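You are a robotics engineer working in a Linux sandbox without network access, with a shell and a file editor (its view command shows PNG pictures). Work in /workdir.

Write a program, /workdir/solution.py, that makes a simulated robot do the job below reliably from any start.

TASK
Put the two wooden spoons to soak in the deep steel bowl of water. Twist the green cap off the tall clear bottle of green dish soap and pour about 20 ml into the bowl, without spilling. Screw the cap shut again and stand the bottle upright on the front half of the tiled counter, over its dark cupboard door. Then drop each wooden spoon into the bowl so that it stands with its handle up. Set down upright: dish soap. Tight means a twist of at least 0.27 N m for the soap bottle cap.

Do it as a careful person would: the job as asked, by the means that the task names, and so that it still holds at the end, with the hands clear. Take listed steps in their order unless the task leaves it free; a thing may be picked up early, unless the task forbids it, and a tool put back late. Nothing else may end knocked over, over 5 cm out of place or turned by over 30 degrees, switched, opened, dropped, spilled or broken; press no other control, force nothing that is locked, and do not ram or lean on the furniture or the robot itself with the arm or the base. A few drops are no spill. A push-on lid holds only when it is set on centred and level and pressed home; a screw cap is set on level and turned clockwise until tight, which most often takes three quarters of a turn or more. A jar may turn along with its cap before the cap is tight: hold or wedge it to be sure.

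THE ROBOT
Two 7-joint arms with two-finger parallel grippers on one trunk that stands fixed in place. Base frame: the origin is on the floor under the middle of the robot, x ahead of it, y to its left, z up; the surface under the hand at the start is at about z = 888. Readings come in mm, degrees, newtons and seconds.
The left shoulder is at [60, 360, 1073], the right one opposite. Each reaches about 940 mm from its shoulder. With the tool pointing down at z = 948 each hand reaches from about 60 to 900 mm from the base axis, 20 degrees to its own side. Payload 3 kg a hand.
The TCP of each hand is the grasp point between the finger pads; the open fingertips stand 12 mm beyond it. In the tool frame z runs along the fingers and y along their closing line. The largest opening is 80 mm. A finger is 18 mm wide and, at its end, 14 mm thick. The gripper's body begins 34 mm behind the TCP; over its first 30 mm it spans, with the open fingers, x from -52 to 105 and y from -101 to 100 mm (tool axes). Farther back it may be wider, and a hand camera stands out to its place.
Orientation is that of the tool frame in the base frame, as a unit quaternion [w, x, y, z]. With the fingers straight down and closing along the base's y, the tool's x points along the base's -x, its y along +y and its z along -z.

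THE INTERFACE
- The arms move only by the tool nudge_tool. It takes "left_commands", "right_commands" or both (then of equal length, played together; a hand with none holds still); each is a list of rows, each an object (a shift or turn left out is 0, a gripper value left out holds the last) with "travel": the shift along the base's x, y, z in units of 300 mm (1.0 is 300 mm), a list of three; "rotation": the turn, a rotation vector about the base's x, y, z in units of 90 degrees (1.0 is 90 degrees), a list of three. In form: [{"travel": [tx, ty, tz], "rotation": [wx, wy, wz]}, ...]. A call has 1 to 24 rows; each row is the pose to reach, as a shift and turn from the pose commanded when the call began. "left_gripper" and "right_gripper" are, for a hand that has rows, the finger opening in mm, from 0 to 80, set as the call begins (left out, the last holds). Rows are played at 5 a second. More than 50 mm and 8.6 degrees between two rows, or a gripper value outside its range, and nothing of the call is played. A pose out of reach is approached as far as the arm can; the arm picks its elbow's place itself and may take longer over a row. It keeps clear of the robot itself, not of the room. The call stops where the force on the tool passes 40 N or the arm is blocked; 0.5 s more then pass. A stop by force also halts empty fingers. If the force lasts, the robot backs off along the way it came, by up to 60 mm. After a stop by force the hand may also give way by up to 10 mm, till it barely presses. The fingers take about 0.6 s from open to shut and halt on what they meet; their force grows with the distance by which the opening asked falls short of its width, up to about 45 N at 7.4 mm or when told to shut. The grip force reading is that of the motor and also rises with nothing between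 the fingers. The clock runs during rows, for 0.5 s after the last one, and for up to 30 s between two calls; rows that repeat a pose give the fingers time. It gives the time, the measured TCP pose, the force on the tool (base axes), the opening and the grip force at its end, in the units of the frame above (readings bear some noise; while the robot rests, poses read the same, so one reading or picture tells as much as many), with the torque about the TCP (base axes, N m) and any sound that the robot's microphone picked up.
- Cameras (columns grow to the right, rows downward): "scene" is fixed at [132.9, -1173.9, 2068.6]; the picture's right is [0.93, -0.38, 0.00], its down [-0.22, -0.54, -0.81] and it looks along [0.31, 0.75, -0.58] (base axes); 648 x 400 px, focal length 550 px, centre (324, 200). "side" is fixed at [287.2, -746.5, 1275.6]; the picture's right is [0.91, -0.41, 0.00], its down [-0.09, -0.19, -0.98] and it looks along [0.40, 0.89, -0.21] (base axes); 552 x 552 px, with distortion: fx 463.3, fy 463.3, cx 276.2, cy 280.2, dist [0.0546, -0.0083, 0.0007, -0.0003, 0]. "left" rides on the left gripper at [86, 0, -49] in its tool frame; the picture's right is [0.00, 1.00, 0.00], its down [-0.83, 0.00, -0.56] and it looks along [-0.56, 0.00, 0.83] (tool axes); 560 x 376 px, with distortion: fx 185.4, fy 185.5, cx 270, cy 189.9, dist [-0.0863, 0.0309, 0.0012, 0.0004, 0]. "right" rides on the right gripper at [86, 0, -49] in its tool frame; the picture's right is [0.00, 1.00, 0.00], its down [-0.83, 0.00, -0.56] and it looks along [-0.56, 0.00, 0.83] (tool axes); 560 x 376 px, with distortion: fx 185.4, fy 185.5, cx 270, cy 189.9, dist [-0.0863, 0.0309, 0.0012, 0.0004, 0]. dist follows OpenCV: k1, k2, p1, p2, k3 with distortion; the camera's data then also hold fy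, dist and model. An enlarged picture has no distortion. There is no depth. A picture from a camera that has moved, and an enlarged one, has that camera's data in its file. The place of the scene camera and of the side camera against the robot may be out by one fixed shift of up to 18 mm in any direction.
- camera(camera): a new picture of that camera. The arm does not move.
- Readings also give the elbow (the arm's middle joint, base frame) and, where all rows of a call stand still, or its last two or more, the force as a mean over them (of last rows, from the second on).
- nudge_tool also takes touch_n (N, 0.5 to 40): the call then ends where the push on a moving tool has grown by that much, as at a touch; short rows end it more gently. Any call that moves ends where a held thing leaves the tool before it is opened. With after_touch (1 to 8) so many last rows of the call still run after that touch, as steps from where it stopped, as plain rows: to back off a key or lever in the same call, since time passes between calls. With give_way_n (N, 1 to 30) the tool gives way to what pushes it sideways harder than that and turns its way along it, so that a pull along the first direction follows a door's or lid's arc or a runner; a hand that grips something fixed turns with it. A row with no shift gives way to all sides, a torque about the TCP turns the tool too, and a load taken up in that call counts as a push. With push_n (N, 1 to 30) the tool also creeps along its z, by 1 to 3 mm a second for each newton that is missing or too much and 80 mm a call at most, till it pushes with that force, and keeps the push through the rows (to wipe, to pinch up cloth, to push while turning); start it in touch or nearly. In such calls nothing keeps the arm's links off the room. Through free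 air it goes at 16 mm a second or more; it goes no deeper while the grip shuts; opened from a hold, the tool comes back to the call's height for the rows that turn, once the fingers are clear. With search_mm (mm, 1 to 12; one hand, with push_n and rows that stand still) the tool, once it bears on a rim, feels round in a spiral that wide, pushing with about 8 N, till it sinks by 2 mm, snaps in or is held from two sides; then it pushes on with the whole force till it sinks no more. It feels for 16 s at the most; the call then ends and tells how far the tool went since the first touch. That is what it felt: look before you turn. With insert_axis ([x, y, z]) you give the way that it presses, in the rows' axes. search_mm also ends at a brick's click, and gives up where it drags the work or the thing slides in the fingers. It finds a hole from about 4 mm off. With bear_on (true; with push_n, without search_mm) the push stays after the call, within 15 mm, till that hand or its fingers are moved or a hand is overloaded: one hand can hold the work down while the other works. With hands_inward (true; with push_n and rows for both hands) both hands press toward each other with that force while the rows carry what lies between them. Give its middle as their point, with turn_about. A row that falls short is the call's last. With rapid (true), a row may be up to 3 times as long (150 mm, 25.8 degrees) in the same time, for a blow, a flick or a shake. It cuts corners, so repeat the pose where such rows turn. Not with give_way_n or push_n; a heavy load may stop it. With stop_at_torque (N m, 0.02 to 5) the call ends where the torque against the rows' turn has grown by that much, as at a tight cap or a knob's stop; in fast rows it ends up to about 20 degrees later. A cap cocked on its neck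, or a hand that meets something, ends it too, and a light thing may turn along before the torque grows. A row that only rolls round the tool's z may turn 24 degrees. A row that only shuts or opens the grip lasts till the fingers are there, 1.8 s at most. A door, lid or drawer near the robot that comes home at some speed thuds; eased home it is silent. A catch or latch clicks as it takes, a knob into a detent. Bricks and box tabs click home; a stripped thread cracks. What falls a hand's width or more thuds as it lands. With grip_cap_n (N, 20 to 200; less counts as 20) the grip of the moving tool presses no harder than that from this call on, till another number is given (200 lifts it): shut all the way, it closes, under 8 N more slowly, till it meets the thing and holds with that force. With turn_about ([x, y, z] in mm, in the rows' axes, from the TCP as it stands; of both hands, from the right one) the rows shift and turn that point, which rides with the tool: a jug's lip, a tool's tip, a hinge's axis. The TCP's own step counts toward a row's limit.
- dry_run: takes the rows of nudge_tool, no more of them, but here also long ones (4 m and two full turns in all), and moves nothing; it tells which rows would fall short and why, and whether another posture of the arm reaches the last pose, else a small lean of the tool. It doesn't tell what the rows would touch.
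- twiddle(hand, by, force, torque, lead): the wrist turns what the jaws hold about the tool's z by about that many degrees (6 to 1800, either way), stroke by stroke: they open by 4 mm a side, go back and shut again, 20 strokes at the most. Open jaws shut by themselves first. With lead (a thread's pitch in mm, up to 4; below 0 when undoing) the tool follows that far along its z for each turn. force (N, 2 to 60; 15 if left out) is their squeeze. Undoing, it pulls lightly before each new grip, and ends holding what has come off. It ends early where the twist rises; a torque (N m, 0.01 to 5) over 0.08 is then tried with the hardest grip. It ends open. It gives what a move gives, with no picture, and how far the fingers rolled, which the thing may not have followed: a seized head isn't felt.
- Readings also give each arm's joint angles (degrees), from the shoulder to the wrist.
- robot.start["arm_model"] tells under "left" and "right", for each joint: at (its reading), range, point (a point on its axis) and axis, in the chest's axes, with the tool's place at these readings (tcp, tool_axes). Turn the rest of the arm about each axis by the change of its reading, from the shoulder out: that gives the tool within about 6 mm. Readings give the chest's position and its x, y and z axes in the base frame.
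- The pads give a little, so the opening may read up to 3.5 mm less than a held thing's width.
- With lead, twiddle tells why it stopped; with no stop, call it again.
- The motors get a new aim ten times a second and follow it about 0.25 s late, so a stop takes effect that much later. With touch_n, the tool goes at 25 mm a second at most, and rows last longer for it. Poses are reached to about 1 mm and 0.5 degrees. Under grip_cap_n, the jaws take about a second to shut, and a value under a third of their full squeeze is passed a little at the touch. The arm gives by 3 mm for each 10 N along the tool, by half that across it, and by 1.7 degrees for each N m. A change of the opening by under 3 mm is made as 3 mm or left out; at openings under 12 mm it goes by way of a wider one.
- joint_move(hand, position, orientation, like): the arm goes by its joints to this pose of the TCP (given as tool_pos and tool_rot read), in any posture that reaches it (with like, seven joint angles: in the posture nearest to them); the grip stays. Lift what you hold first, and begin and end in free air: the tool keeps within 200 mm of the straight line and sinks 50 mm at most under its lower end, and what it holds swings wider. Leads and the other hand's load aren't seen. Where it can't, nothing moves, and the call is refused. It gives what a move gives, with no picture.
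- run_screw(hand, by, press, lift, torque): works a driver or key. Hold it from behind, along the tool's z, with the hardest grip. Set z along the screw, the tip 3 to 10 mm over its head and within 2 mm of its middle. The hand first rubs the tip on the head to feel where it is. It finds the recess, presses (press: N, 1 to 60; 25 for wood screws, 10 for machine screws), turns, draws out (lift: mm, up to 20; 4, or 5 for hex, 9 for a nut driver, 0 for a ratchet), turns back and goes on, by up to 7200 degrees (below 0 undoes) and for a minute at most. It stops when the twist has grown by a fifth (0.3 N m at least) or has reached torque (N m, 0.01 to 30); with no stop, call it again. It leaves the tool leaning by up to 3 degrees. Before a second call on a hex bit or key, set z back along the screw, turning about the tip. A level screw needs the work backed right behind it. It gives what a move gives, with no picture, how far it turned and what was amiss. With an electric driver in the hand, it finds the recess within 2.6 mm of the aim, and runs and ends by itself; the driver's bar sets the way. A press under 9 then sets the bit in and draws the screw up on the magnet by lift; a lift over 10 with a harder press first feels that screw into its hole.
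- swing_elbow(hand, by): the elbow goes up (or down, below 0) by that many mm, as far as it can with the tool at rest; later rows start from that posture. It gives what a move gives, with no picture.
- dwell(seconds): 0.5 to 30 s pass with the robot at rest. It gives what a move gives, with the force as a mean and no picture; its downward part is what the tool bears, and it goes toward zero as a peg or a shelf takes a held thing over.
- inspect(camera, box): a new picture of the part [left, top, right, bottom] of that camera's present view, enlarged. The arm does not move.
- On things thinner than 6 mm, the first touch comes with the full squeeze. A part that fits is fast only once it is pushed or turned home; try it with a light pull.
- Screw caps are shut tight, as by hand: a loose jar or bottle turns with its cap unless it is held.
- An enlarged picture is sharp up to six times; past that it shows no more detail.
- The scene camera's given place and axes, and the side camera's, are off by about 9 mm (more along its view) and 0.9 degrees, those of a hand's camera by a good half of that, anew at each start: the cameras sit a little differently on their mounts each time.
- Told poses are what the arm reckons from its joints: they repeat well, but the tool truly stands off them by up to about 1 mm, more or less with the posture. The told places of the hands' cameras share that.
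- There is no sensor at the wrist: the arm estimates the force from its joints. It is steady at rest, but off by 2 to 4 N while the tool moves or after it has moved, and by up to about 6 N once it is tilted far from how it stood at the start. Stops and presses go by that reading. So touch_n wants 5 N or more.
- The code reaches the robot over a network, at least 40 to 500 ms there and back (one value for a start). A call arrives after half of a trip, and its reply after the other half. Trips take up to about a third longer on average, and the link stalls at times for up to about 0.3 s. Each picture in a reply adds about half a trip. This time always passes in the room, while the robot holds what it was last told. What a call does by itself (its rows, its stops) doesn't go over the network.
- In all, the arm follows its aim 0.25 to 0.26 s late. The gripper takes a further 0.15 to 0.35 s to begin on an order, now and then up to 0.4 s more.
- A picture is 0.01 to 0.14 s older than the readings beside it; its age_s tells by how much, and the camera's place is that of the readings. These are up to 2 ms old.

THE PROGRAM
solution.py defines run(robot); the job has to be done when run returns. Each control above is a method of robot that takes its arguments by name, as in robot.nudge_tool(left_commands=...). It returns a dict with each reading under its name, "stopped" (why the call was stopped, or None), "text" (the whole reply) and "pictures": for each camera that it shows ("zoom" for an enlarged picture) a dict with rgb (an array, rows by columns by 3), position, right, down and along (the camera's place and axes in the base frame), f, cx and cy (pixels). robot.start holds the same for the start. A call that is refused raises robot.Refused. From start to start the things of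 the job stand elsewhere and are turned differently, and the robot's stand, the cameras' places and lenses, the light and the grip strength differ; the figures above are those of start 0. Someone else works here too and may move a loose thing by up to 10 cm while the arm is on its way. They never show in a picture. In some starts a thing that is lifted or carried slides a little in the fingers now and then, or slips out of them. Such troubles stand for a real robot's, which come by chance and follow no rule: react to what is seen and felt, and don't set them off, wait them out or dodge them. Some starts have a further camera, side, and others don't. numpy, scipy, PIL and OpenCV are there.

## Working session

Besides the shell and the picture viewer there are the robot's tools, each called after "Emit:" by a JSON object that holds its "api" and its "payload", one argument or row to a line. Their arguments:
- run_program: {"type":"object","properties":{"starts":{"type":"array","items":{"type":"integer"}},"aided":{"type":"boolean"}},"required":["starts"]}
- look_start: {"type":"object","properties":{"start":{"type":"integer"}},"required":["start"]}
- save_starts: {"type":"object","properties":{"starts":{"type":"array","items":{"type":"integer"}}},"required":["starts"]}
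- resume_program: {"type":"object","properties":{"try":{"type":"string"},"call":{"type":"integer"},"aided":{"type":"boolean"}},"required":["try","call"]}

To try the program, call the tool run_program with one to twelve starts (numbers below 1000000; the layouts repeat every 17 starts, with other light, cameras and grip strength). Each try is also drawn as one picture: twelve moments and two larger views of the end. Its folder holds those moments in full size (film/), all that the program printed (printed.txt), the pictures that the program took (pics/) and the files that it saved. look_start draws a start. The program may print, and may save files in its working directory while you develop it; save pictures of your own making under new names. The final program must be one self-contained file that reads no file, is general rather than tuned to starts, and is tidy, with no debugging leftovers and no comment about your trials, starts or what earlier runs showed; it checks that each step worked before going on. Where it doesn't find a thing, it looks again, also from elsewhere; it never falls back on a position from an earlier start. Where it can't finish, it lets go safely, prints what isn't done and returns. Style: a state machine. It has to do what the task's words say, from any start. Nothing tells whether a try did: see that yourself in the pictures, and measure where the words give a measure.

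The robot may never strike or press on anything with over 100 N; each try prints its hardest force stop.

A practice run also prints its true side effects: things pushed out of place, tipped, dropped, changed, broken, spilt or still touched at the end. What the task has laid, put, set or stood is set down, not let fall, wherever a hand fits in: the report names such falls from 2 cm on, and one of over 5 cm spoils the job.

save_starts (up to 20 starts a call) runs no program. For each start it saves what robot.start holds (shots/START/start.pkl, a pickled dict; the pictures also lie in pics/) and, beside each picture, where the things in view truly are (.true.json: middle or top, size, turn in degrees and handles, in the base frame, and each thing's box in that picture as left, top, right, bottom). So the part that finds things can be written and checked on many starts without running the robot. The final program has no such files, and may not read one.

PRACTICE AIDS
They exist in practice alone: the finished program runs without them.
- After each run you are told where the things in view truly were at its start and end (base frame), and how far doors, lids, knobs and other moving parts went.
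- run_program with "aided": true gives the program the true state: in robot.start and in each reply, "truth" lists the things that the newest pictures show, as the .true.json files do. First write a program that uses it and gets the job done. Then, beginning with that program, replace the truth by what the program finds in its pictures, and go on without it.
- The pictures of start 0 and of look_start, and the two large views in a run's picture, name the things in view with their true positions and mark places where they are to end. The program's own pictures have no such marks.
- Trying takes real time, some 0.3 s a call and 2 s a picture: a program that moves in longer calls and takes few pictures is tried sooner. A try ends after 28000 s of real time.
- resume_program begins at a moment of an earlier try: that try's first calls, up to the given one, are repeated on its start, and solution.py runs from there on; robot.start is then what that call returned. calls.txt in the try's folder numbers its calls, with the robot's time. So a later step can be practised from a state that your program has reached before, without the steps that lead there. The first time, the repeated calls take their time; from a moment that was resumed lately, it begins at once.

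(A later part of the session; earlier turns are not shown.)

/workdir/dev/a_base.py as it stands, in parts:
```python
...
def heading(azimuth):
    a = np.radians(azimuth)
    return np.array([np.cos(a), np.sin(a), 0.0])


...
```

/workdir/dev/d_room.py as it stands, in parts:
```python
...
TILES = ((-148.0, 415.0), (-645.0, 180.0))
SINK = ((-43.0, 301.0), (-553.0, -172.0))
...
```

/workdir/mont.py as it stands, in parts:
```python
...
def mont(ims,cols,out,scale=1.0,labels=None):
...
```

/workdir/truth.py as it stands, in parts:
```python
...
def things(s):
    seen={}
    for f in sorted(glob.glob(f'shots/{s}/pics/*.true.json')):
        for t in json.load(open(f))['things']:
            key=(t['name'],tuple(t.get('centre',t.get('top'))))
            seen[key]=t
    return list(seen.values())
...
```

```bash
cd /workdir; cat dev/c_view.py dev/d_room.py dev/dbg.py dev/load.py dev/kin0.py dev/e8.py; cat mont.py truth.py
```

```text
# ---------------------------------------------------------------- pictures

class View:
    """A picture with its camera model."""

    def __init__(self, picture):
        self.rgb = np.asarray(picture["rgb"])
        self.size = np.array(self.rgb.shape[1::-1])
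        self.eye = np.array(picture["position"], float)
        self.axes = np.array([picture["right"], picture["down"], picture["along"]], float)
        self.lens = np.array([[picture["f"], 0, picture["cx"]],
                              [0, picture.get("fy", picture["f"]), picture["cy"]], [0, 0, 1]], float)
        self.dist = np.array(picture.get("dist", np.zeros(5)), float)

    def project(self, points):
        local = (np.asarray(points, float) - self.eye) @ self.axes.T
        flat = np.clip(local[..., :2] / np.maximum(local[..., 2:], 1e-3), -6, 6)
        x, y = flat[..., 0], flat[..., 1]
        k1, k2, p1, p2, k3 = self.dist
        r2 = x * x + y * y
        gain = 1 + r2 * (k1 + r2 * (k2 + r2 * k3))
        bent = np.stack([x * gain + 2 * p1 * x * y + p2 * (r2 + 2 * x * x),
                         y * gain + 2 * p2 * x * y + p1 * (r2 + 2 * y * y)], -1)
        return bent * self.lens.diagonal()[:2] + self.lens[:2, 2]

    def rays(self, pixels):
        pixels = np.asarray(pixels, float)
        flat = cv2.undistortPoints(pixels.reshape(-1, 1, 2), self.lens, self.dist).reshape(-1, 2)
        rays = np.c_[flat, np.ones(len(flat))] @ self.axes
        return (rays / np.linalg.norm(rays, axis=1, keepdims=True)).reshape(*pixels.shape[:-1], 3)

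    def on_level(self, pixels, z):
        rays = self.rays(pixels)
        return self.eye + rays * ((z - self.eye[2]) / np.minimum(rays[..., 2:], -1e-6))

    def sample(self, points, image=None):
        """The image at a grid of points, and which of them the picture holds."""
        pixels = self.project(points).astype(np.float32)
        seen = ((pixels >= 0) & (pixels <= self.size - 1)).all(-1)
        image = np.asarray(self.rgb if image is None else image, np.float32)
        return cv2.remap(image, pixels[..., 0], pixels[..., 1], cv2.INTER_LINEAR,
                         borderMode=cv2.BORDER_REPLICATE), seen

    def logs(self, blur=1.0):
        """Logarithms of the red, green and blue values."""
        return np.moveaxis(np.log(cv2.GaussianBlur(self.rgb.astype(np.float32), (0, 0), blur) + 5), -1, 0)


def corners(centre, reach):
    signs = np.array([[a, b, c] for a in (-1, 1) for b in (-1, 1) for c in (-1, 1)])
    return np.asarray(centre, float) + signs * reach


# ---------------------------------------------------------------- the counter

# The counter's frame has its origin on the tiles, mid-way over the cupboard door, x toward the wall.
TOP = 888.0
TILES = ((-148.0, 415.0), (-645.0, 180.0))
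SINK = ((-43.0, 301.0), (-553.0, -172.0))


def inside(x, y, rectangle, margin=0.0):
    (x0, x1), (y0, y1) = rectangle
    return (x > x0 + margin) & (x < x1 - margin) & (y > y0 + margin) & (y < y1 - margin)


class Counter:
    def __init__(self, x, y, yaw):
        self.origin, self.yaw, self.axes = np.array([x, y, TOP]), float(yaw), turn([0, 0, yaw])

    def place(self, x, y, height=0.0):
        return self.origin + np.stack(np.broadcast_arrays(x, y, height), -1) @ self.axes.T

    def local(self, points):
        return (np.asarray(points, float) - self.origin) @ self.axes


def grid(rectangle, cell):
    return np.meshgrid(*(np.arange(low, high, cell) for low, high in rectangle), indexing="ij")


def warmth(view):
    """High on the beige tiles, low on steel, wall and floor."""
    rgb = cv2.GaussianBlur(view.rgb.astype(np.float32), (0, 0), 1.0)
    return rgb[..., 0] - rgb[..., 2]


def find_counter(views):
    """Match the pattern of tiles round the sink. Returns the counter and the match, 0 to 1."""
    cell, window, field = 4.0, ((-140.0, 400.0), (-700.0, -60.0)), ((0.0, 1400.0), (-900.0, 600.0))
    x, y = grid(window, cell)
    pattern = (inside(x, y, TILES) & ~inside(x, y, SINK)).astype(np.float32)
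    x, y = grid(field, cell)
    best = (-1.0, None)
    for yaw in sorted(range(-24, 25, 2), key=abs):
        frame, maps = Counter(0, 0, yaw), []
        for view in views:
            warm, seen = view.sample(frame.place(x, y), warmth(view))
            maps.append(cv2.matchTemplate(np.where(seen, warm, 10).astype(np.float32), pattern, cv2.TM_CCOEFF_NORMED))
        match = np.mean(maps, 0)
        i, j = np.unravel_index(np.argmax(match), match.shape)
        if match[i, j] > best[0]:
            origin = frame.place(x[i, j] - window[0][0], y[i, j] - window[1][0])
            best = (float(match[i, j]), Counter(origin[0], origin[1], yaw))
    return best[1], best[0]


import pickle,time
np.set_printoptions(precision=2,suppress=True,linewidth=200)
def rep(b,h,tag=''):
    r=b.now
    print(tag,h,'t',r['clock'],'p',r[h+'_tool_pos'],'F',r[h+'_ft_force'],'T',r[h+'_wrist_torque'],'w',r[h+'_grip_width'],r[h+'_finger_force'],'q',np.round(r[h+'_joint angles']).astype(int).tolist())
def extra(r): return ' | '.join(l for l in r['text'].split('\n') if not l.startswith(('left','right','chest')))
def ptruth(r,names=('dish soap bottle','soap bottle cap')):
    print('     ',*[(t['name'][-6:],t['centre'],t['yaw'],t['tilt']) for t in r.get('truth',[]) if t['name'] in names])
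def tr(reply,name): return [t for t in reply['truth'] if t['name']==name]
def dsave(b,pic,name):
    cv2.imwrite(name+'.png',pic['rgb'][:,:,::-1]); pickle.dump((pic,{k:v for k,v in b.now.items() if k!='pictures'}),open(name+'.pkl','wb'))
def dproj(pic,P):
    P=np.atleast_2d(P)-pic['position']
    z=P@pic['along']; x=P@pic['right']/z; y=P@pic['down']/z
    if 'dist' in pic:
        k1,k2,p1,p2,k3=pic['dist']; r2=x*x+y*y; g=1+k1*r2+k2*r2*r2+k3*r2**3
        x,y=x*g+2*p1*x*y+p2*(r2+2*x*x),y*g+p1*(r2+2*y*y)+2*p2*x*y
    return np.stack([pic['f']*x+pic['cx'],pic.get('fy',pic['f'])*y+pic['cy']],-1)
def dcam(b,c,name=None):
    p=b.call('camera',camera=c)['pictures'][c]
    if name: dsave(b,p,name)
    return p
def dzoom(b,c,pic,centre,r,name=None):
    r=np.broadcast_to(r,3); P=[np.array(centre)+r*np.array([a,e,d]) for a in(-1,1) for e in (-1,1) for d in(-1,1)]
    u=dproj(pic,P); H,W=pic['rgb'].shape[:2]
    lo=np.clip(u.min(0),0,[W-10,H-10]); hi=np.clip(u.max(0),lo+8,[W,H])
    p=b.call('inspect',camera=c,box=[int(x) for x in (*lo,*hi)])['pictures']['zoom']
    if name: dsave(b,p,name)
    return p
import sys; sys.path.insert(0,'.'); sys.path.insert(0,'dev')
import glob as _g
for _f in sorted(_g.glob('dev/[a-z]_*.py')): exec(compile(open(_f).read(),_f,'exec'))
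exec(open('dev/dbg.py').read())
from truth import things
from mont import mont
class Kin:
    def __init__(s,m,chest=(0,0,1073.)):
        s.at=np.array(m['at']); s.rng=np.array(m['range']); s.pt=np.array(m['point'])+chest
        s.ax=np.array(m['axis']); s.ax/=np.linalg.norm(s.ax,axis=1)[:,None]
        s.tcp=np.array(m['tcp'])+chest
        u,_,v=np.linalg.svd(np.array(m['tool_axes']).T); s.R0=u@v
        s.K=np.array([[[0,-a[2],a[1]],[a[2],0,-a[0]],[-a[1],a[0],0]] for a in s.ax]); s.K2=s.K@s.K
    def fk(s,q):
        a=np.radians(q-s.at); Rs=np.eye(3)+np.sin(a)[:,None,None]*s.K+(1-np.cos(a))[:,None,None]*s.K2
        R=np.eye(3); t=np.zeros(3); P=np.empty((7,3)); A=np.empty((7,3))
        for i in range(7):
            P[i]=R@s.pt[i]+t; A[i]=R@s.ax[i]; R=R@Rs[i]; t=P[i]-R@s.pt[i]
        return R@s.tcp+t,R@s.R0,P,A
    def ik(s,p,R,q,margin=4,it=60,q_pref=None):
        q=np.array(q,float); lo,hi=s.rng[:,0]+margin,s.rng[:,1]-margin
        for k in range(it):
            t,Rt,P,A=s.fk(q)
            e=np.r_[(p-t)/300,np.radians(logR(R@Rt.T))]
            if np.abs(e).max()<1e-3 and (q_pref is None or k>15): return q,True
            J=np.r_[np.cross(A,t-P).T/300,A.T]
            free=np.ones(7)
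            for _ in range(2):
                Jf=J*free; Ji=Jf.T@np.linalg.inv(Jf@Jf.T+1e-3*np.eye(6)); dq=np.degrees(Ji@e)
                if q_pref is not None and k<15: dq+=free*((np.eye(7)-Ji@Jf)@(0.3*(q_pref-q)))
                bad=((q<=lo+1e-6)&(dq<0))|((q>=hi-1e-6)&(dq>0))
                if not bad.any(): break
                free[bad]=0
            dq*=min(1,25/max(np.abs(dq).max(),1e-9)); q=np.clip(q+dq,lo,hi)
        return q,False
def side(az,pitch=0):
    """tool z toward azimuth az, pitched down by pitch, camera above"""
    return rv([0,0,az])@rv([0,-90+pitch,0])@down(180)
def run(robot):
    b=Rig(robot); st=robot.start
    C,m=find_counter([View(st['pictures']['right'])])
    def z(c,box,name):
        p=b.call('inspect',camera=c,box=[int(x) for x in box])['pictures']['zoom']; dsave(b,p,name)
    pickle.dump((C.origin,C.yaw),open('counter.pkl','wb'))
    b.move('right',(C.place(-60,-400,345),downward(0)),rest=3)
    b.move('left',(C.place(-60,-90,350),downward(0)),rest=3)
    rep(b,'right');rep(b,'left')
    for h in HANDS:
        pic=dcam(b,h,h+'_full')
        z(h,(130,30,410,218),h+'_near'); z(h,(175,140,365,268),h+'_far')
        z(h,(150,200,390,361),h+'_f80')
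        b.grip(h,0); b.wait(0.5); z(h,(210,230,330,330),h+'_f0'); b.grip(h,80)
    r=b.call('camera',camera='scene')
    T=tr(st,'soap bottle cap')[0]; c=np.array(T['centre']); c[2]=1157
    b.move('right',(C.place(-160,-450,345),downward(0)))
    for k,yaw in enumerate((0,-80)):
        b.move('left',(c+[0,0,70],downward(yaw)),rest=3); pic=dcam(b,'left','cap%d_full'%k); dzoom(b,'left',pic,c-[0,0,5],[32,32,12],'cap%d'%k)
    dzoom(b,'left',pic,at_height(c,900),[50,50,12],'foot')
    if 'side' in st['pictures']: dzoom(b,'side',st['pictures']['side'],at_height(c,900),[45,45,20],'sidefoot')
import sys,cv2,numpy as np
def mont(ims,cols,out,scale=1.0,labels=None):
    ims=[cv2.resize(i,None,fx=scale,fy=scale,interpolation=cv2.INTER_AREA if scale<1 else cv2.INTER_CUBIC) for i in ims]
    h=max(i.shape[0] for i in ims);w=max(i.shape[1] for i in ims)
    rows=(len(ims)+cols-1)//cols
    M=np.zeros((rows*h,cols*w,3),np.uint8)
    for k,i in enumerate(ims):
        i=i.copy()
        if i.ndim==2:i=cv2.cvtColor(i,cv2.COLOR_GRAY2BGR)
        if labels: cv2.putText(i,str(labels[k]),(4,16),0,0.5,(0,255,255),1)
        M[k//cols*h:k//cols*h+i.shape[0],k%cols*w:k%cols*w+i.shape[1]]=i
    cv2.imwrite(out,M)
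if __name__=='__main__':
    out,cols,scale=sys.argv[1],int(sys.argv[2]),float(sys.argv[3])
    fs=sys.argv[4:]
    mont([cv2.imread(f) for f in fs],cols,out,scale,[f[-28:] for f in fs])
import json,glob,pickle,sys
def things(s):
    seen={}
    for f in sorted(glob.glob(f'shots/{s}/pics/*.true.json')):
        for t in json.load(open(f))['things']:
            key=(t['name'],tuple(t.get('centre',t.get('top'))))
            seen[key]=t
    return list(seen.values())
if __name__=='__main__':
  for s in (map(int,sys.argv[1:]) if len(sys.argv)>1 else range(17)):
    st=pickle.load(open(f'shots/{s}/start.pkl','rb'))
    print('---',s,st['left_tool_pos'],st['right_tool_pos'],list(st['pictures']), st['chest position'], st['pictures']['left']['f'],st['pictures']['left']['rgb'].shape,st['pictures']['scene']['position'])
    for t in sorted(things(s),key=lambda t:t['name']):
        print('   ',t['name'],t.get('centre',t.get('top')),t.get('size'),t.get('yaw'),t.get('tilt'),t.get('foot_top_z'),t.get('handles',''),{k:v for k,v in t.items() if k not in ('name','centre','top','size','yaw','tilt','foot_top_z','handles','box')} or '')
```

```bash
cd /workdir; python3 mont.py v/a.png 3 1 runs/010_start{1,2,3}/right_full.png runs/010_start{1,2,3}/left_full.png runs/010_start{4,5,6}/right_full.png runs/010_start{4,5,6}/left_full.png; python3 truth.py 0 1 2| cut -c1-200; cat dev/t4.py
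```

```text
--- 0 [432.9, 218.8, 1367.1] [580.0, -203.9, 1302.7] ['scene', 'right', 'left', 'side'] [0.1, -0.0, 1073.0] 185.4 (376, 560, 3) [  132.9 -1173.9  2068.6]
    dish soap bottle [631.0, 208.0, 1019.0] [82.0, 50.0, 262.0] 1.0 0 [888.0, 1150.0]  
    mixer bowl [738.0, -188.0, 835.0] [237.0, 200.0, 150.0] -90.0 8 [742.0, 929.0] [[737.0, -302.0, 845.0]] 
    soap bottle cap [631.0, 208.0, 1148.0] [32.0, 31.0, 17.0] 1.0 0 [1140.0, 1157.0]  
    tiled counter [630.0, 200.0, 888.0] [300.0, 240.0] -90.0 None None  
    wooden spoon [514.0, 32.0, 896.0] [299.0, 48.0, 16.0] -91.0 0 [888.0, 904.0] [[516.0, 91.0, 894.0]] 
    wooden spoon [867.0, 113.0, 896.0] [299.0, 48.0, 16.0] -3.0 0 [888.0, 904.0] [[808.0, 117.0, 894.0]] 
--- 1 [525.1, 316.0, 1371.1] [475.8, -94.7, 1333.8] ['scene', 'right', 'left', 'side'] [-0.1, -0.2, 1073.0] 185.4 (376, 560, 3) [ 738.7  238.  1940. ]
    bottle cap [847.0, 368.0, 1118.0] [48.0, 48.0, 20.0] -90.0 0 [1108.0, 1128.0]  
    dish soap bottle [571.0, 267.0, 1019.0] [82.0, 50.0, 262.0] 27.0 0 [888.0, 1150.0]  
    microwave power dial [670.0, 707.0, 1494.0] None None None None [[670.0, 707.0, 1494.0]] {'moves': 'turns', 'axis': [1.0, 0.0, 0.0], 'pivot': [684.0, 707.0, 1494.0], 'now': 180.0, 'shut_open': [0.
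    microwave timer dial [670.0, 707.0, 1397.0] None None None None [[670.0, 707.0, 1397.0]] {'moves': 'turns', 'axis': [1.0, 0.0, 0.0], 'pivot': [684.0, 707.0, 1397.0], 'now': 0.0, 'shut_open': [0.0,
    mixer bowl [738.0, -137.0, 835.0] [237.0, 200.0, 150.0] -90.0 8 [742.0, 929.0] [[737.0, -252.0, 845.0]] 
    soap bottle cap [571.0, 267.0, 1148.0] [32.0, 31.0, 17.0] 27.0 0 [1140.0, 1157.0]  
    tiled counter [630.0, 250.0, 888.0] [300.0, 240.0] -90.0 None None  
    wooden spoon [544.0, -145.0, 896.0] [299.0, 48.0, 16.0] 74.0 0 [888.0, 904.0] [[527.0, -202.0, 894.0]] 
    wooden spoon [789.0, 136.0, 896.0] [299.0, 48.0, 16.0] -171.0 0 [888.0, 904.0] [[848.0, 145.0, 894.0]] 
--- 2 [495.8, 188.1, 1380.0] [450.7, -179.4, 1346.2] ['scene', 'right', 'left', 'side'] [0.2, 0.1, 1073.0] 185.4 (376, 560, 3) [ 807.  -359.7 2269.5]
    dish soap bottle [662.0, 156.0, 1019.0] [82.0, 50.0, 262.0] -174.0 0 [888.0, 1150.0]  
    mixer bowl [788.0, -237.0, 835.0] [237.0, 200.0, 150.0] -90.0 8 [742.0, 929.0] [[787.0, -352.0, 845.0]] 
    soap bottle cap [662.0, 156.0, 1148.0] [32.0, 31.0, 17.0] -174.0 0 [1140.0, 1157.0]  
    tiled counter [680.0, 150.0, 888.0] [300.0, 240.0] -90.0 None None  
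    wooden spoon [564.0, -214.0, 896.0] [299.0, 48.0, 16.0] -90.0 0 [888.0, 904.0] [[565.0, -155.0, 894.0]] 
    wooden spoon [907.0, 56.0, 896.0] [299.0, 48.0, 16.0] 175.0 0 [888.0, 904.0] [[966.0, 50.0, 894.0]] 
exec(open('dev/a_base.py').read()); exec(open('dev/dbg.py').read())
Zi=[1.2,10,50];Ai=[32,39.5,40]
def vol(h):
    z=np.linspace(1.2,h,200); return np.trapezoid(np.pi*.61*np.interp(z,Zi,Ai)**2,z)/1000
def fit(pic,B,az,thr=0.2):
    im=cv2.GaussianBlur(pic['rgb'].astype(np.float32),(0,0),1.0)+4
    g=np.log(im[...,1]/im[...,0]); g-=np.median(g)
    m=g>thr
    lab,n=ndimage.label(m); k=np.argmax(np.bincount(lab.ravel())[1:])+1
    m=ndimage.binary_fill_holes(lab==k); m=ndimage.binary_opening(m,iterations=2)
    up=cv2.resize(np.where(ndimage.binary_dilation(m,iterations=2),g,0).astype(np.float32),None,fx=4,fy=4,interpolation=cv2.INTER_LINEAR)>thr
    c=max(cv2.findContours(up.astype(np.uint8),cv2.RETR_EXTERNAL,cv2.CHAIN_APPROX_NONE)[0],key=len)[:,0]
    pts=(c+.5)/4-.5
    a=np.radians(np.arange(0,360,7.5)); N=np.stack([np.cos(a),np.sin(a)])
    S=(pts@N).max(0)
    t=np.radians(np.arange(0,360,4.))
    def model(x):
        u=heading(az+x[4]); v=heading(az+x[4]+90)
        ring=np.cos(t)[:,None]*u+.61*np.sin(t)[:,None]*v
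        h=x[2]; zs=[1.2,min(10,h),h]
        P=np.concatenate([(ring*np.interp(z,Zi,Ai)+UP*z)*x[3] for z in zs])+B+x[0]*u+x[1]*UP
        return (dproj(pic,P)@N).max(0)
    r=optimize.least_squares(lambda x:model(x)-S,[0,0,15,1,0],loss='soft_l1',f_scale=0.5)
    return r.x,np.abs(r.fun).mean()
if __name__=='__main__':
  d='runs/007_start0/'
  for nm,th in zip(['45','20']+list(range(14)),[0,0,0,98,100,100,101,102,103,104,104,105,106,107,108,110]):
    pic,r=pickle.load(open(d+'m%s.pkl'%nm,'rb'))
    x,e=fit(pic,np.array([631,208,888.]),70); x2,e2=fit(pic,np.array([631,208,888.]),70,0.13)
    print(nm,th,x,'%.2f V=%.1f  | %.1f %.2f'%(e,vol(x[2]),vol(x2[2]),e2))
```

View /workdir/v/a.png

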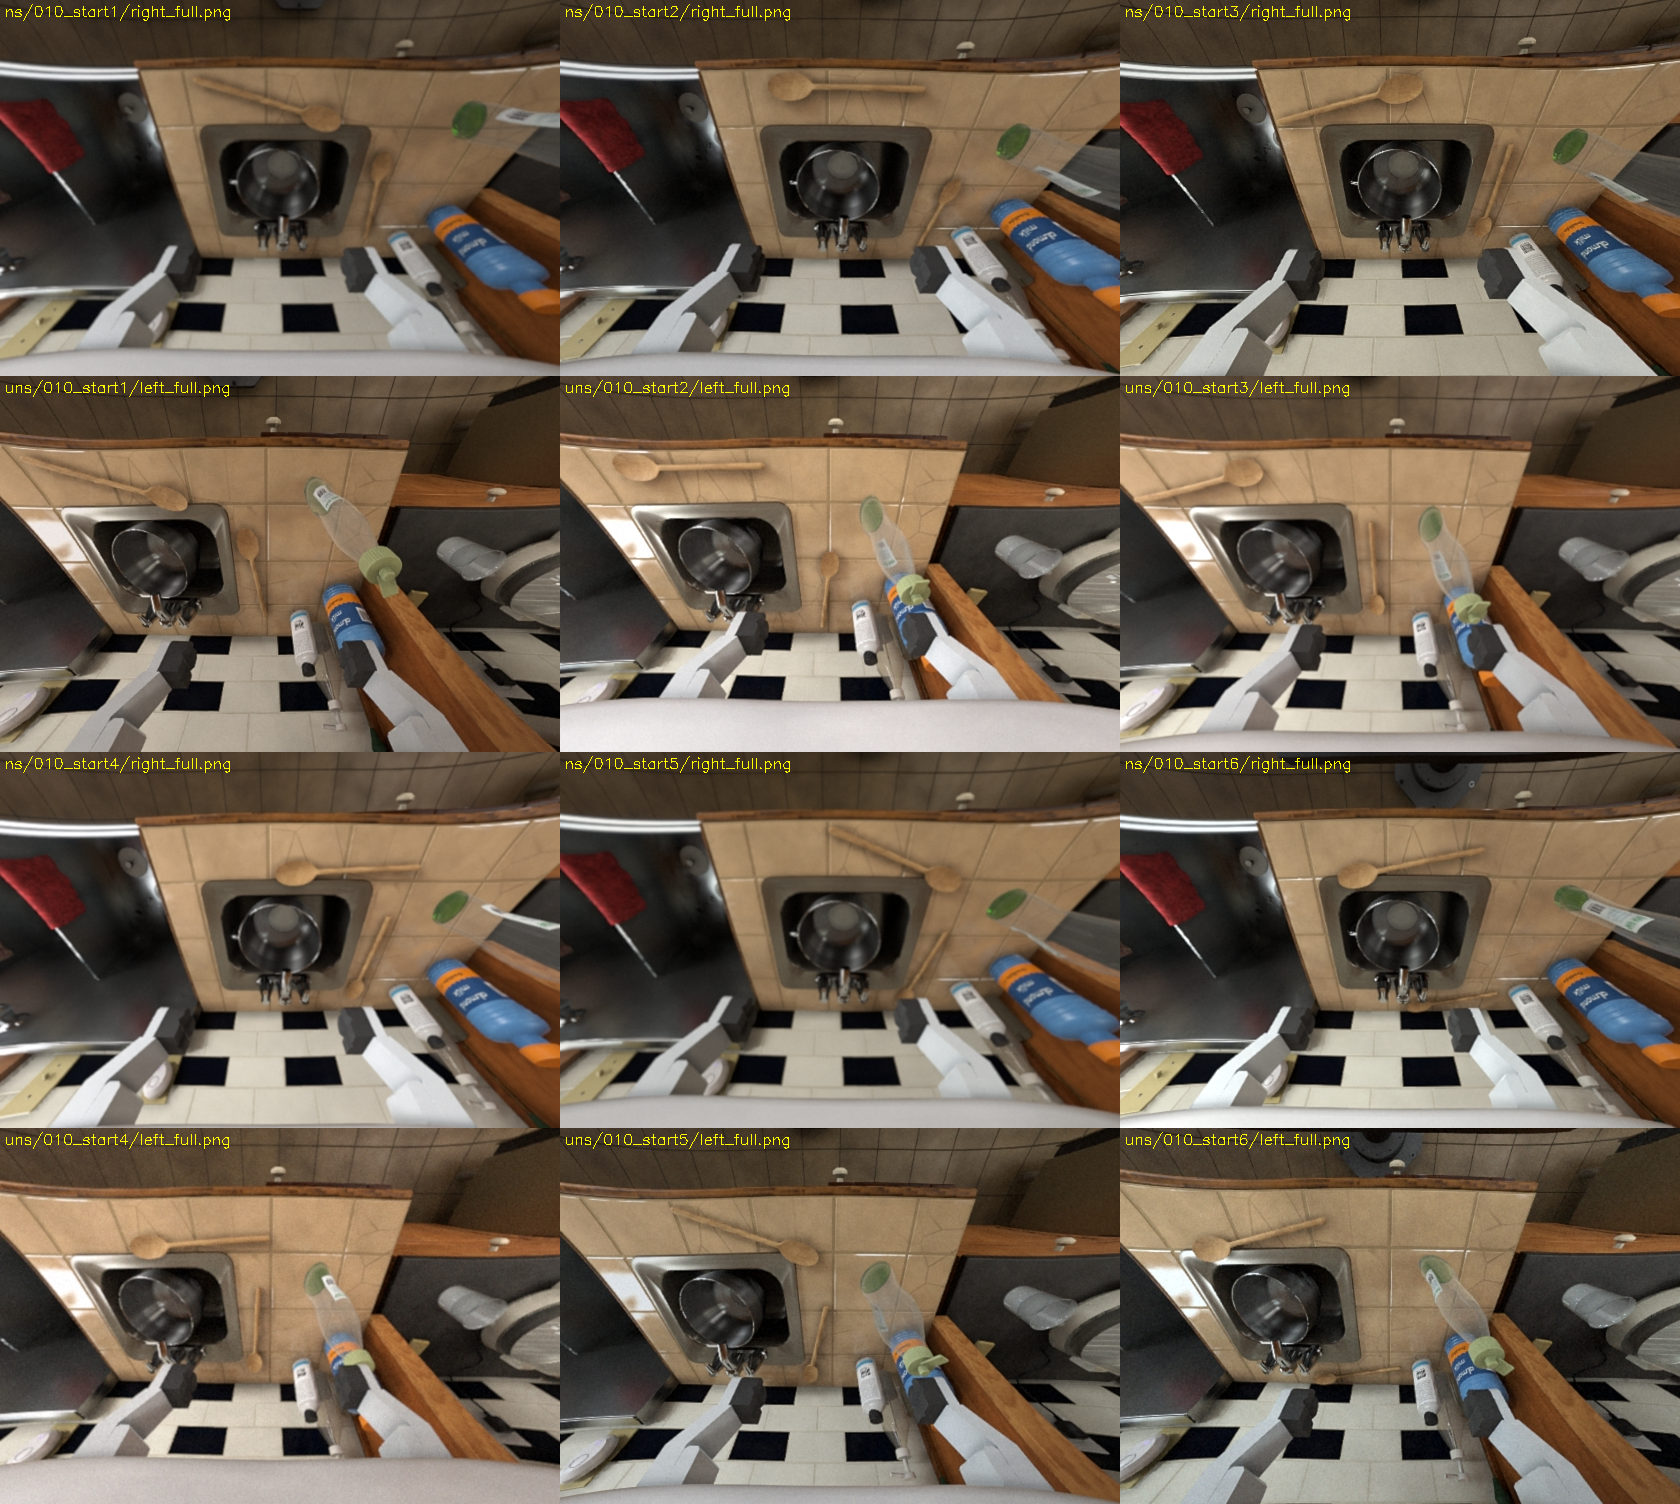

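```bash
cd /workdir; python3 mont.py v/a.png 3 1 runs/010_start{1,4,6}/right_near.png runs/010_start{1,4,6}/right_far.png runs/010_start{1,4,6}/left_near.png runs/010_start{1,4,6}/left_far.png; python3 mont.py v/b.png 6 0.55 runs/010_start{1,2,3,4,5,6}/left_f80.png runs/010_start{1,2,3,4,5,6}/left_f0.png runs/010_start{1,2,3,4,5,6}/cap0_full.png runs/010_start{1,2,3,4,5,6}/cap0.png runs/010_start{1,2,3,4,5,6}/cap1.png runs/010_start{1,2,3,4,5,6}/foot.png
```

```text
(no output)
```

View /workdir/v/a.png

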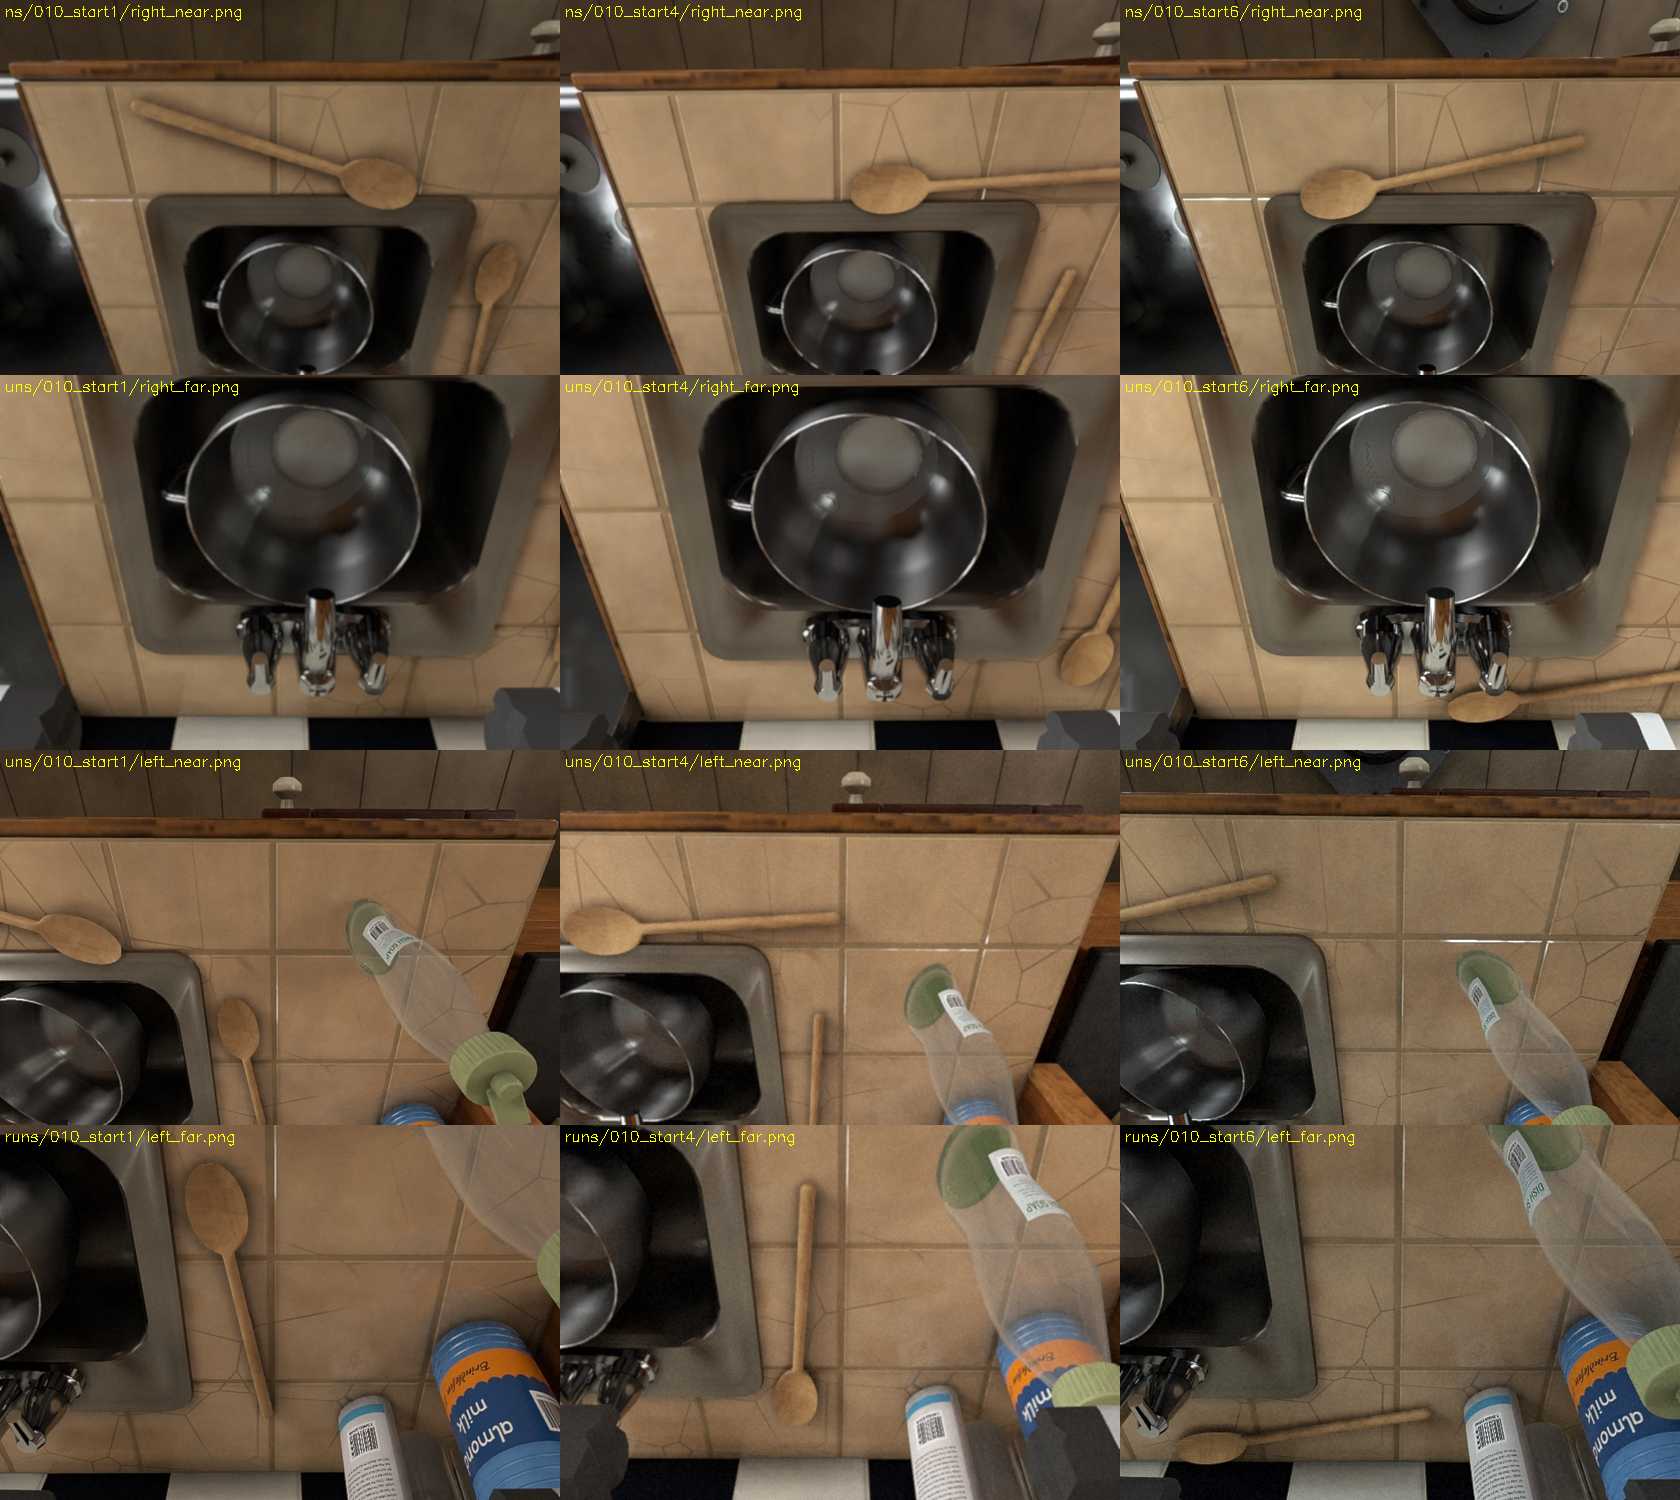

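View /workdir/v/b.png

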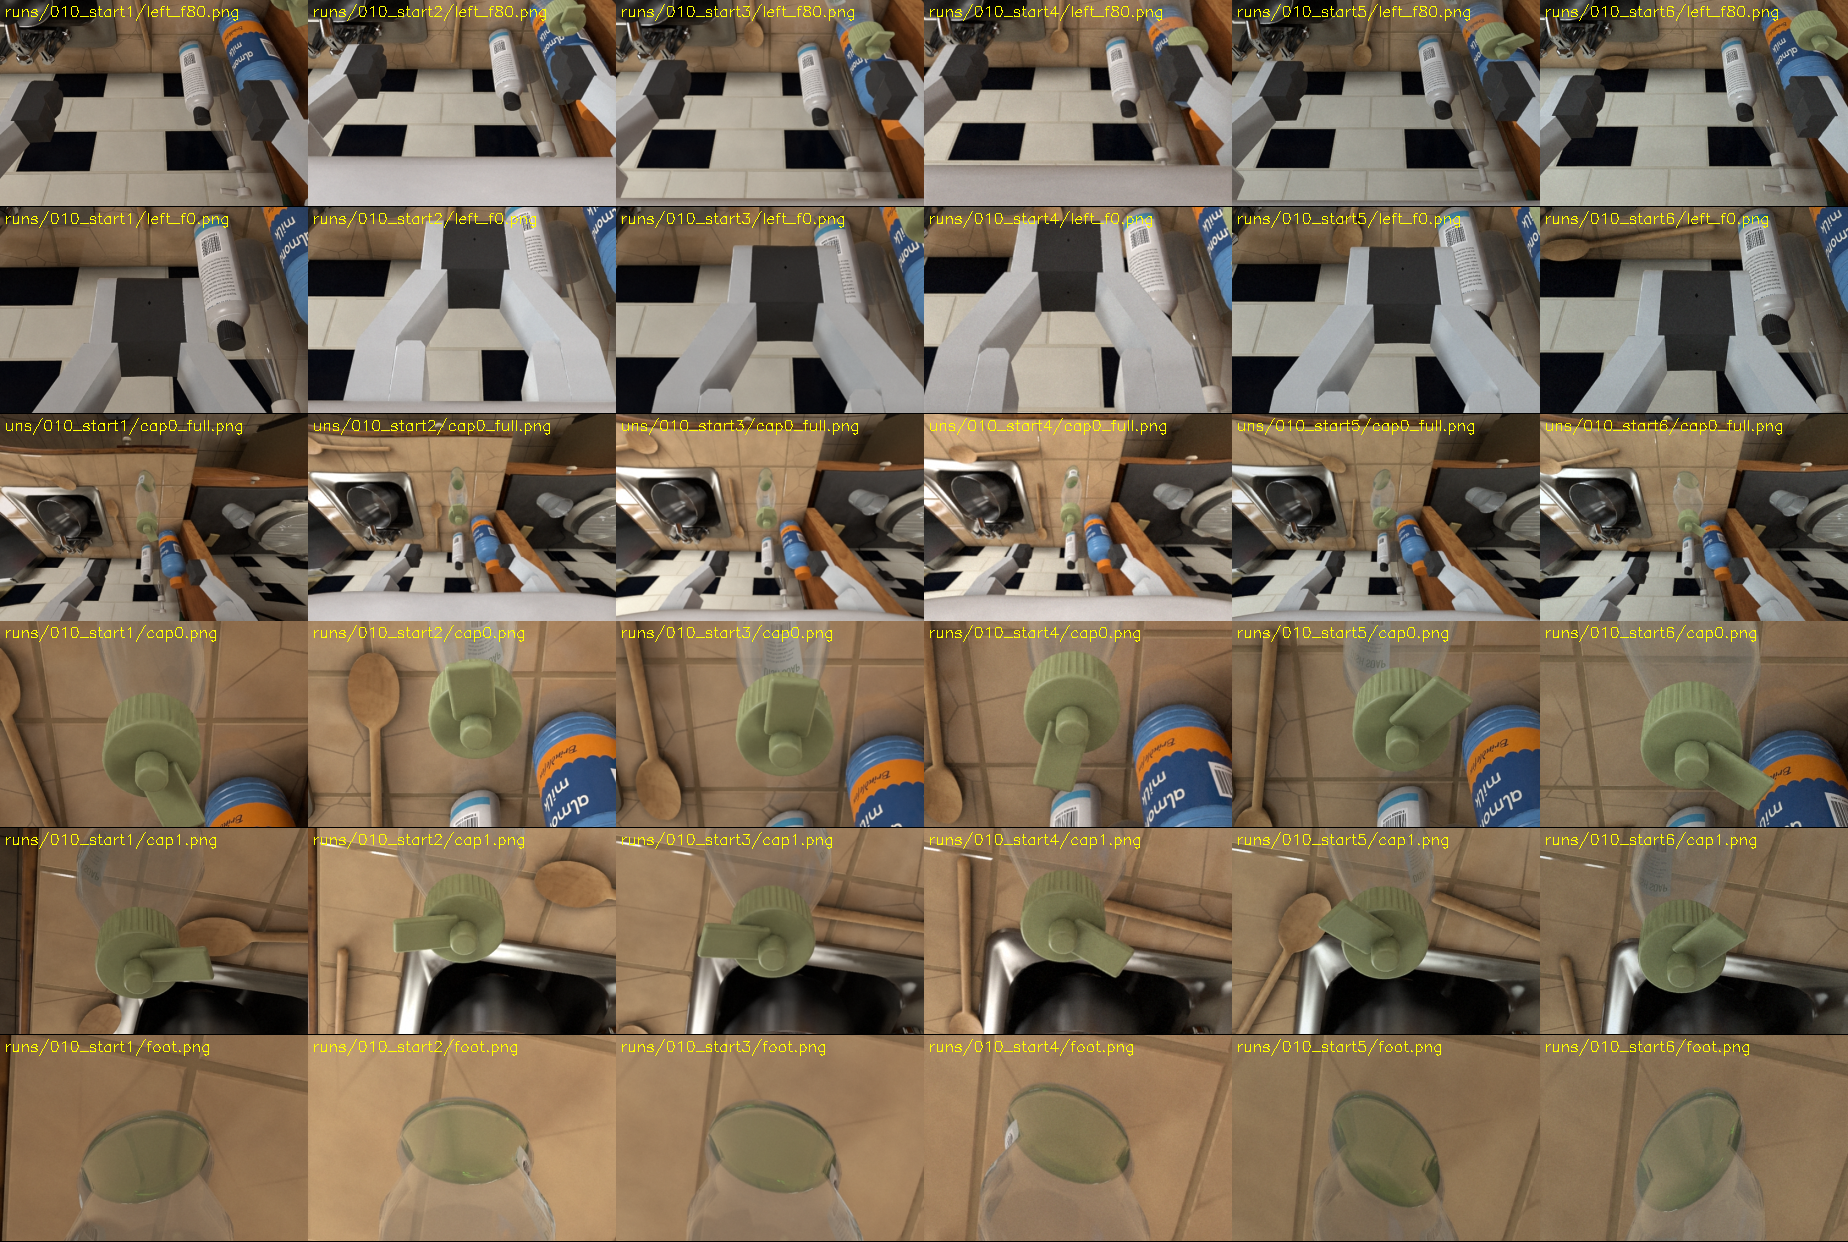

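```bash
cd /workdir; cat > dev/t7.py <<'E'
exec(open('dev/load.py').read())
ims=[]
for s in range(17):
    T=things(s); G=np.array([t.get('centre',t.get('top')) for t in T if t['name']=='tiled counter'][0])
    im=np.full((330,450,3),255,np.uint8)
    f=lambda x,y:(int((230-y)/2),int((440-x)/2))
    for r in (TILES,SINK): cv2.rectangle(im,f(r[0][0],r[1][0]),f(r[0][1],r[1][1]),(0,0,0),1)
    cv2.circle(im,f(108,-379),50,(100,100,100),1); cv2.rectangle(im,f(170,-430),f(280,-295),(200,0,200),1)
    out=[]
    for t in T:
        if 'centre' not in t: continue
        c=np.array(t['centre'])-G
        if t['name']=='wooden spoon':
            h=heading(t['yaw']); a=c+h*150;b=c-h*150
            cv2.line(im,f(*a[:2]),f(*b[:2]),(0,100,200),3); cv2.circle(im,f(*(c+h*115)[:2]),12,(0,100,200),-1); out.append((int(c[0]),int(c[1]),int(t['yaw']),t['tilt']))
        elif t['name']=='dish soap bottle': cv2.ellipse(im,f(*c[:2]),(12,20),-t['yaw'],0,360,(0,200,0),-1); out.append(('B',int(c[0]),int(c[1]),int(t['yaw'])))
        elif t['name']=='bottle cap' or 'almond' in t['name']:
            cv2.circle(im,f(*c[:2]),22,(200,100,0),1); cv2.circle(im,f(c[0]+87,c[1]-104),14,(200,100,0),1); out.append(('A',int(c[0]),int(c[1])))
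    print(s,G[:2],out)
    ims.append(im)
mont(ims,4,'v/a.png',0.9,list(range(17)))
st=pickle.load(open('shots/0/start.pkl','rb')); print(st['arm_model']['left']); print(st.keys())
E
python3 dev/t7.py
```

```text
0 [630. 200.] [('B', 1, 8, 1), (-116, -168, -91, 0), (237, -87, -3, 0)]
1 [630. 250.] [('B', -59, 17, 27), (-86, -395, 74, 0), (159, -114, -171, 0), ('A', 217, 118)]
2 [680. 150.] [('B', -18, 6, -174), (-116, -364, -90, 0), (227, -94, 175, 0)]
3 [680. 250.] [('B', 1, 1, 175), (-84, -485, 103, 0), (146, -128, 1, 0)]
4 [730. 250.] [('B', 16, 15, -15), (-63, -239, -87, 0), (189, -128, -5, 0)]
5 [680. 200.] [('B', 10, 4, 145), (-79, -261, 70, 0), (231, -136, -12, 0)]
6 [430. 150.] [('B', 0, 12, 61), (-65, -356, -79, 0), (353, -195, -77, 0), ('A', 222, 118), ('A', 222, 118)]
7 [630. 150.] [('B', 12, 17, 137), (-97, -325, 70, 0), (193, -150, 178, 0), ('A', 191, 118), ('A', 191, 118)]
8 [680. 150.] [('B', -36, 23, 130), (-124, -314, 91, 0), (135, -87, -114, 0)]
9 [680. 200.] [('B', -46, 6, -97), (-132, -285, -89, 0), (244, -138, -177, 0), ('A', 226, 118)]
10 [630. 250.] [('B', 22, 17, 147), (-91, -217, 71, 0), (192, -119, -176, 0)]
11 [730. 200.] [('B', 5, 34, 57), (-131, -260, 97, 0), (178, -127, 179, 0), ('A', 195, 118)]
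12 [680. 250.] [('B', 33, 2, -54), (-129, -202, 84, 0), (230, -140, -17, 14)]
13 [630. 200.] [('B', -53, 27, 41), (-103, -350, 108, 0), (148, -74, -129, 0)]
14 [730. 150.] [('B', 3, 21, -101), (-97, -419, -73, 0), (182, -111, 14, 0)]
15 [680. 250.] [('B', 4, 27, 140), (-108, -269, 94, 0), (125, -41, 85, 0)]
16 [630. 200.] [('B', -35, 33, -15), (-83, -233, -111, 0), (87, -19, 97, 0)]
{'at': [8.9, -21.99, 8.29, 96.97, 3.2, 104.8, 17.39], 'range': [[-164.0, 164.0], [-99.0, 99.0], [-164.0, 164.0], [6.0, 174.0], [-164.0, 164.0], [-33.0, 179.0], [-209.0, 119.0]], 'point': [[60.0, 360.0, 0.0], [60.0, 360.0, 0.0], [-56.9, 378.3, 293.0], [16.1, 354.8, 323.6], [348.9, 245.6, 501.2], [348.9, 245.6, 501.2], [432.8, 219.2, 394.2]], 'axis': [[0.0, 0.0, -1.0], [0.1548, 0.9879, 0.0], [0.3699, -0.0579, -0.9273], [0.2853, 0.9569, 0.054], [-0.9226, 0.2895, -0.2551], [0.2994, 0.9541, 0.0], [0.0003, -0.0001, 1.0]], 'slides': [False, False, False, False, False, False, False], 'tcp': [432.8, 219.2, 294.2], 'tool_axes': [[-1.0, 0.0005, 0.0003], [0.0005, 1.0, 0.0001], [-0.0003, 0.0001, -1.0]]}
dict_keys(['stopped', 'text', 'clock', 'left_tool_pos', 'left_tool_rot', 'left_ft_force', 'left_wrist_torque', 'left_grip_width', 'left_finger_force', 'left_joint angles', 'left_elbow', 'right_tool_pos', 'right_tool_rot', 'right_ft_force', 'right_wrist_torque', 'right_grip_width', 'right_finger_force', 'right_joint angles', 'right_elbow', 'chest position', 'chest axes', 'pictures', 'arm_model'])
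```

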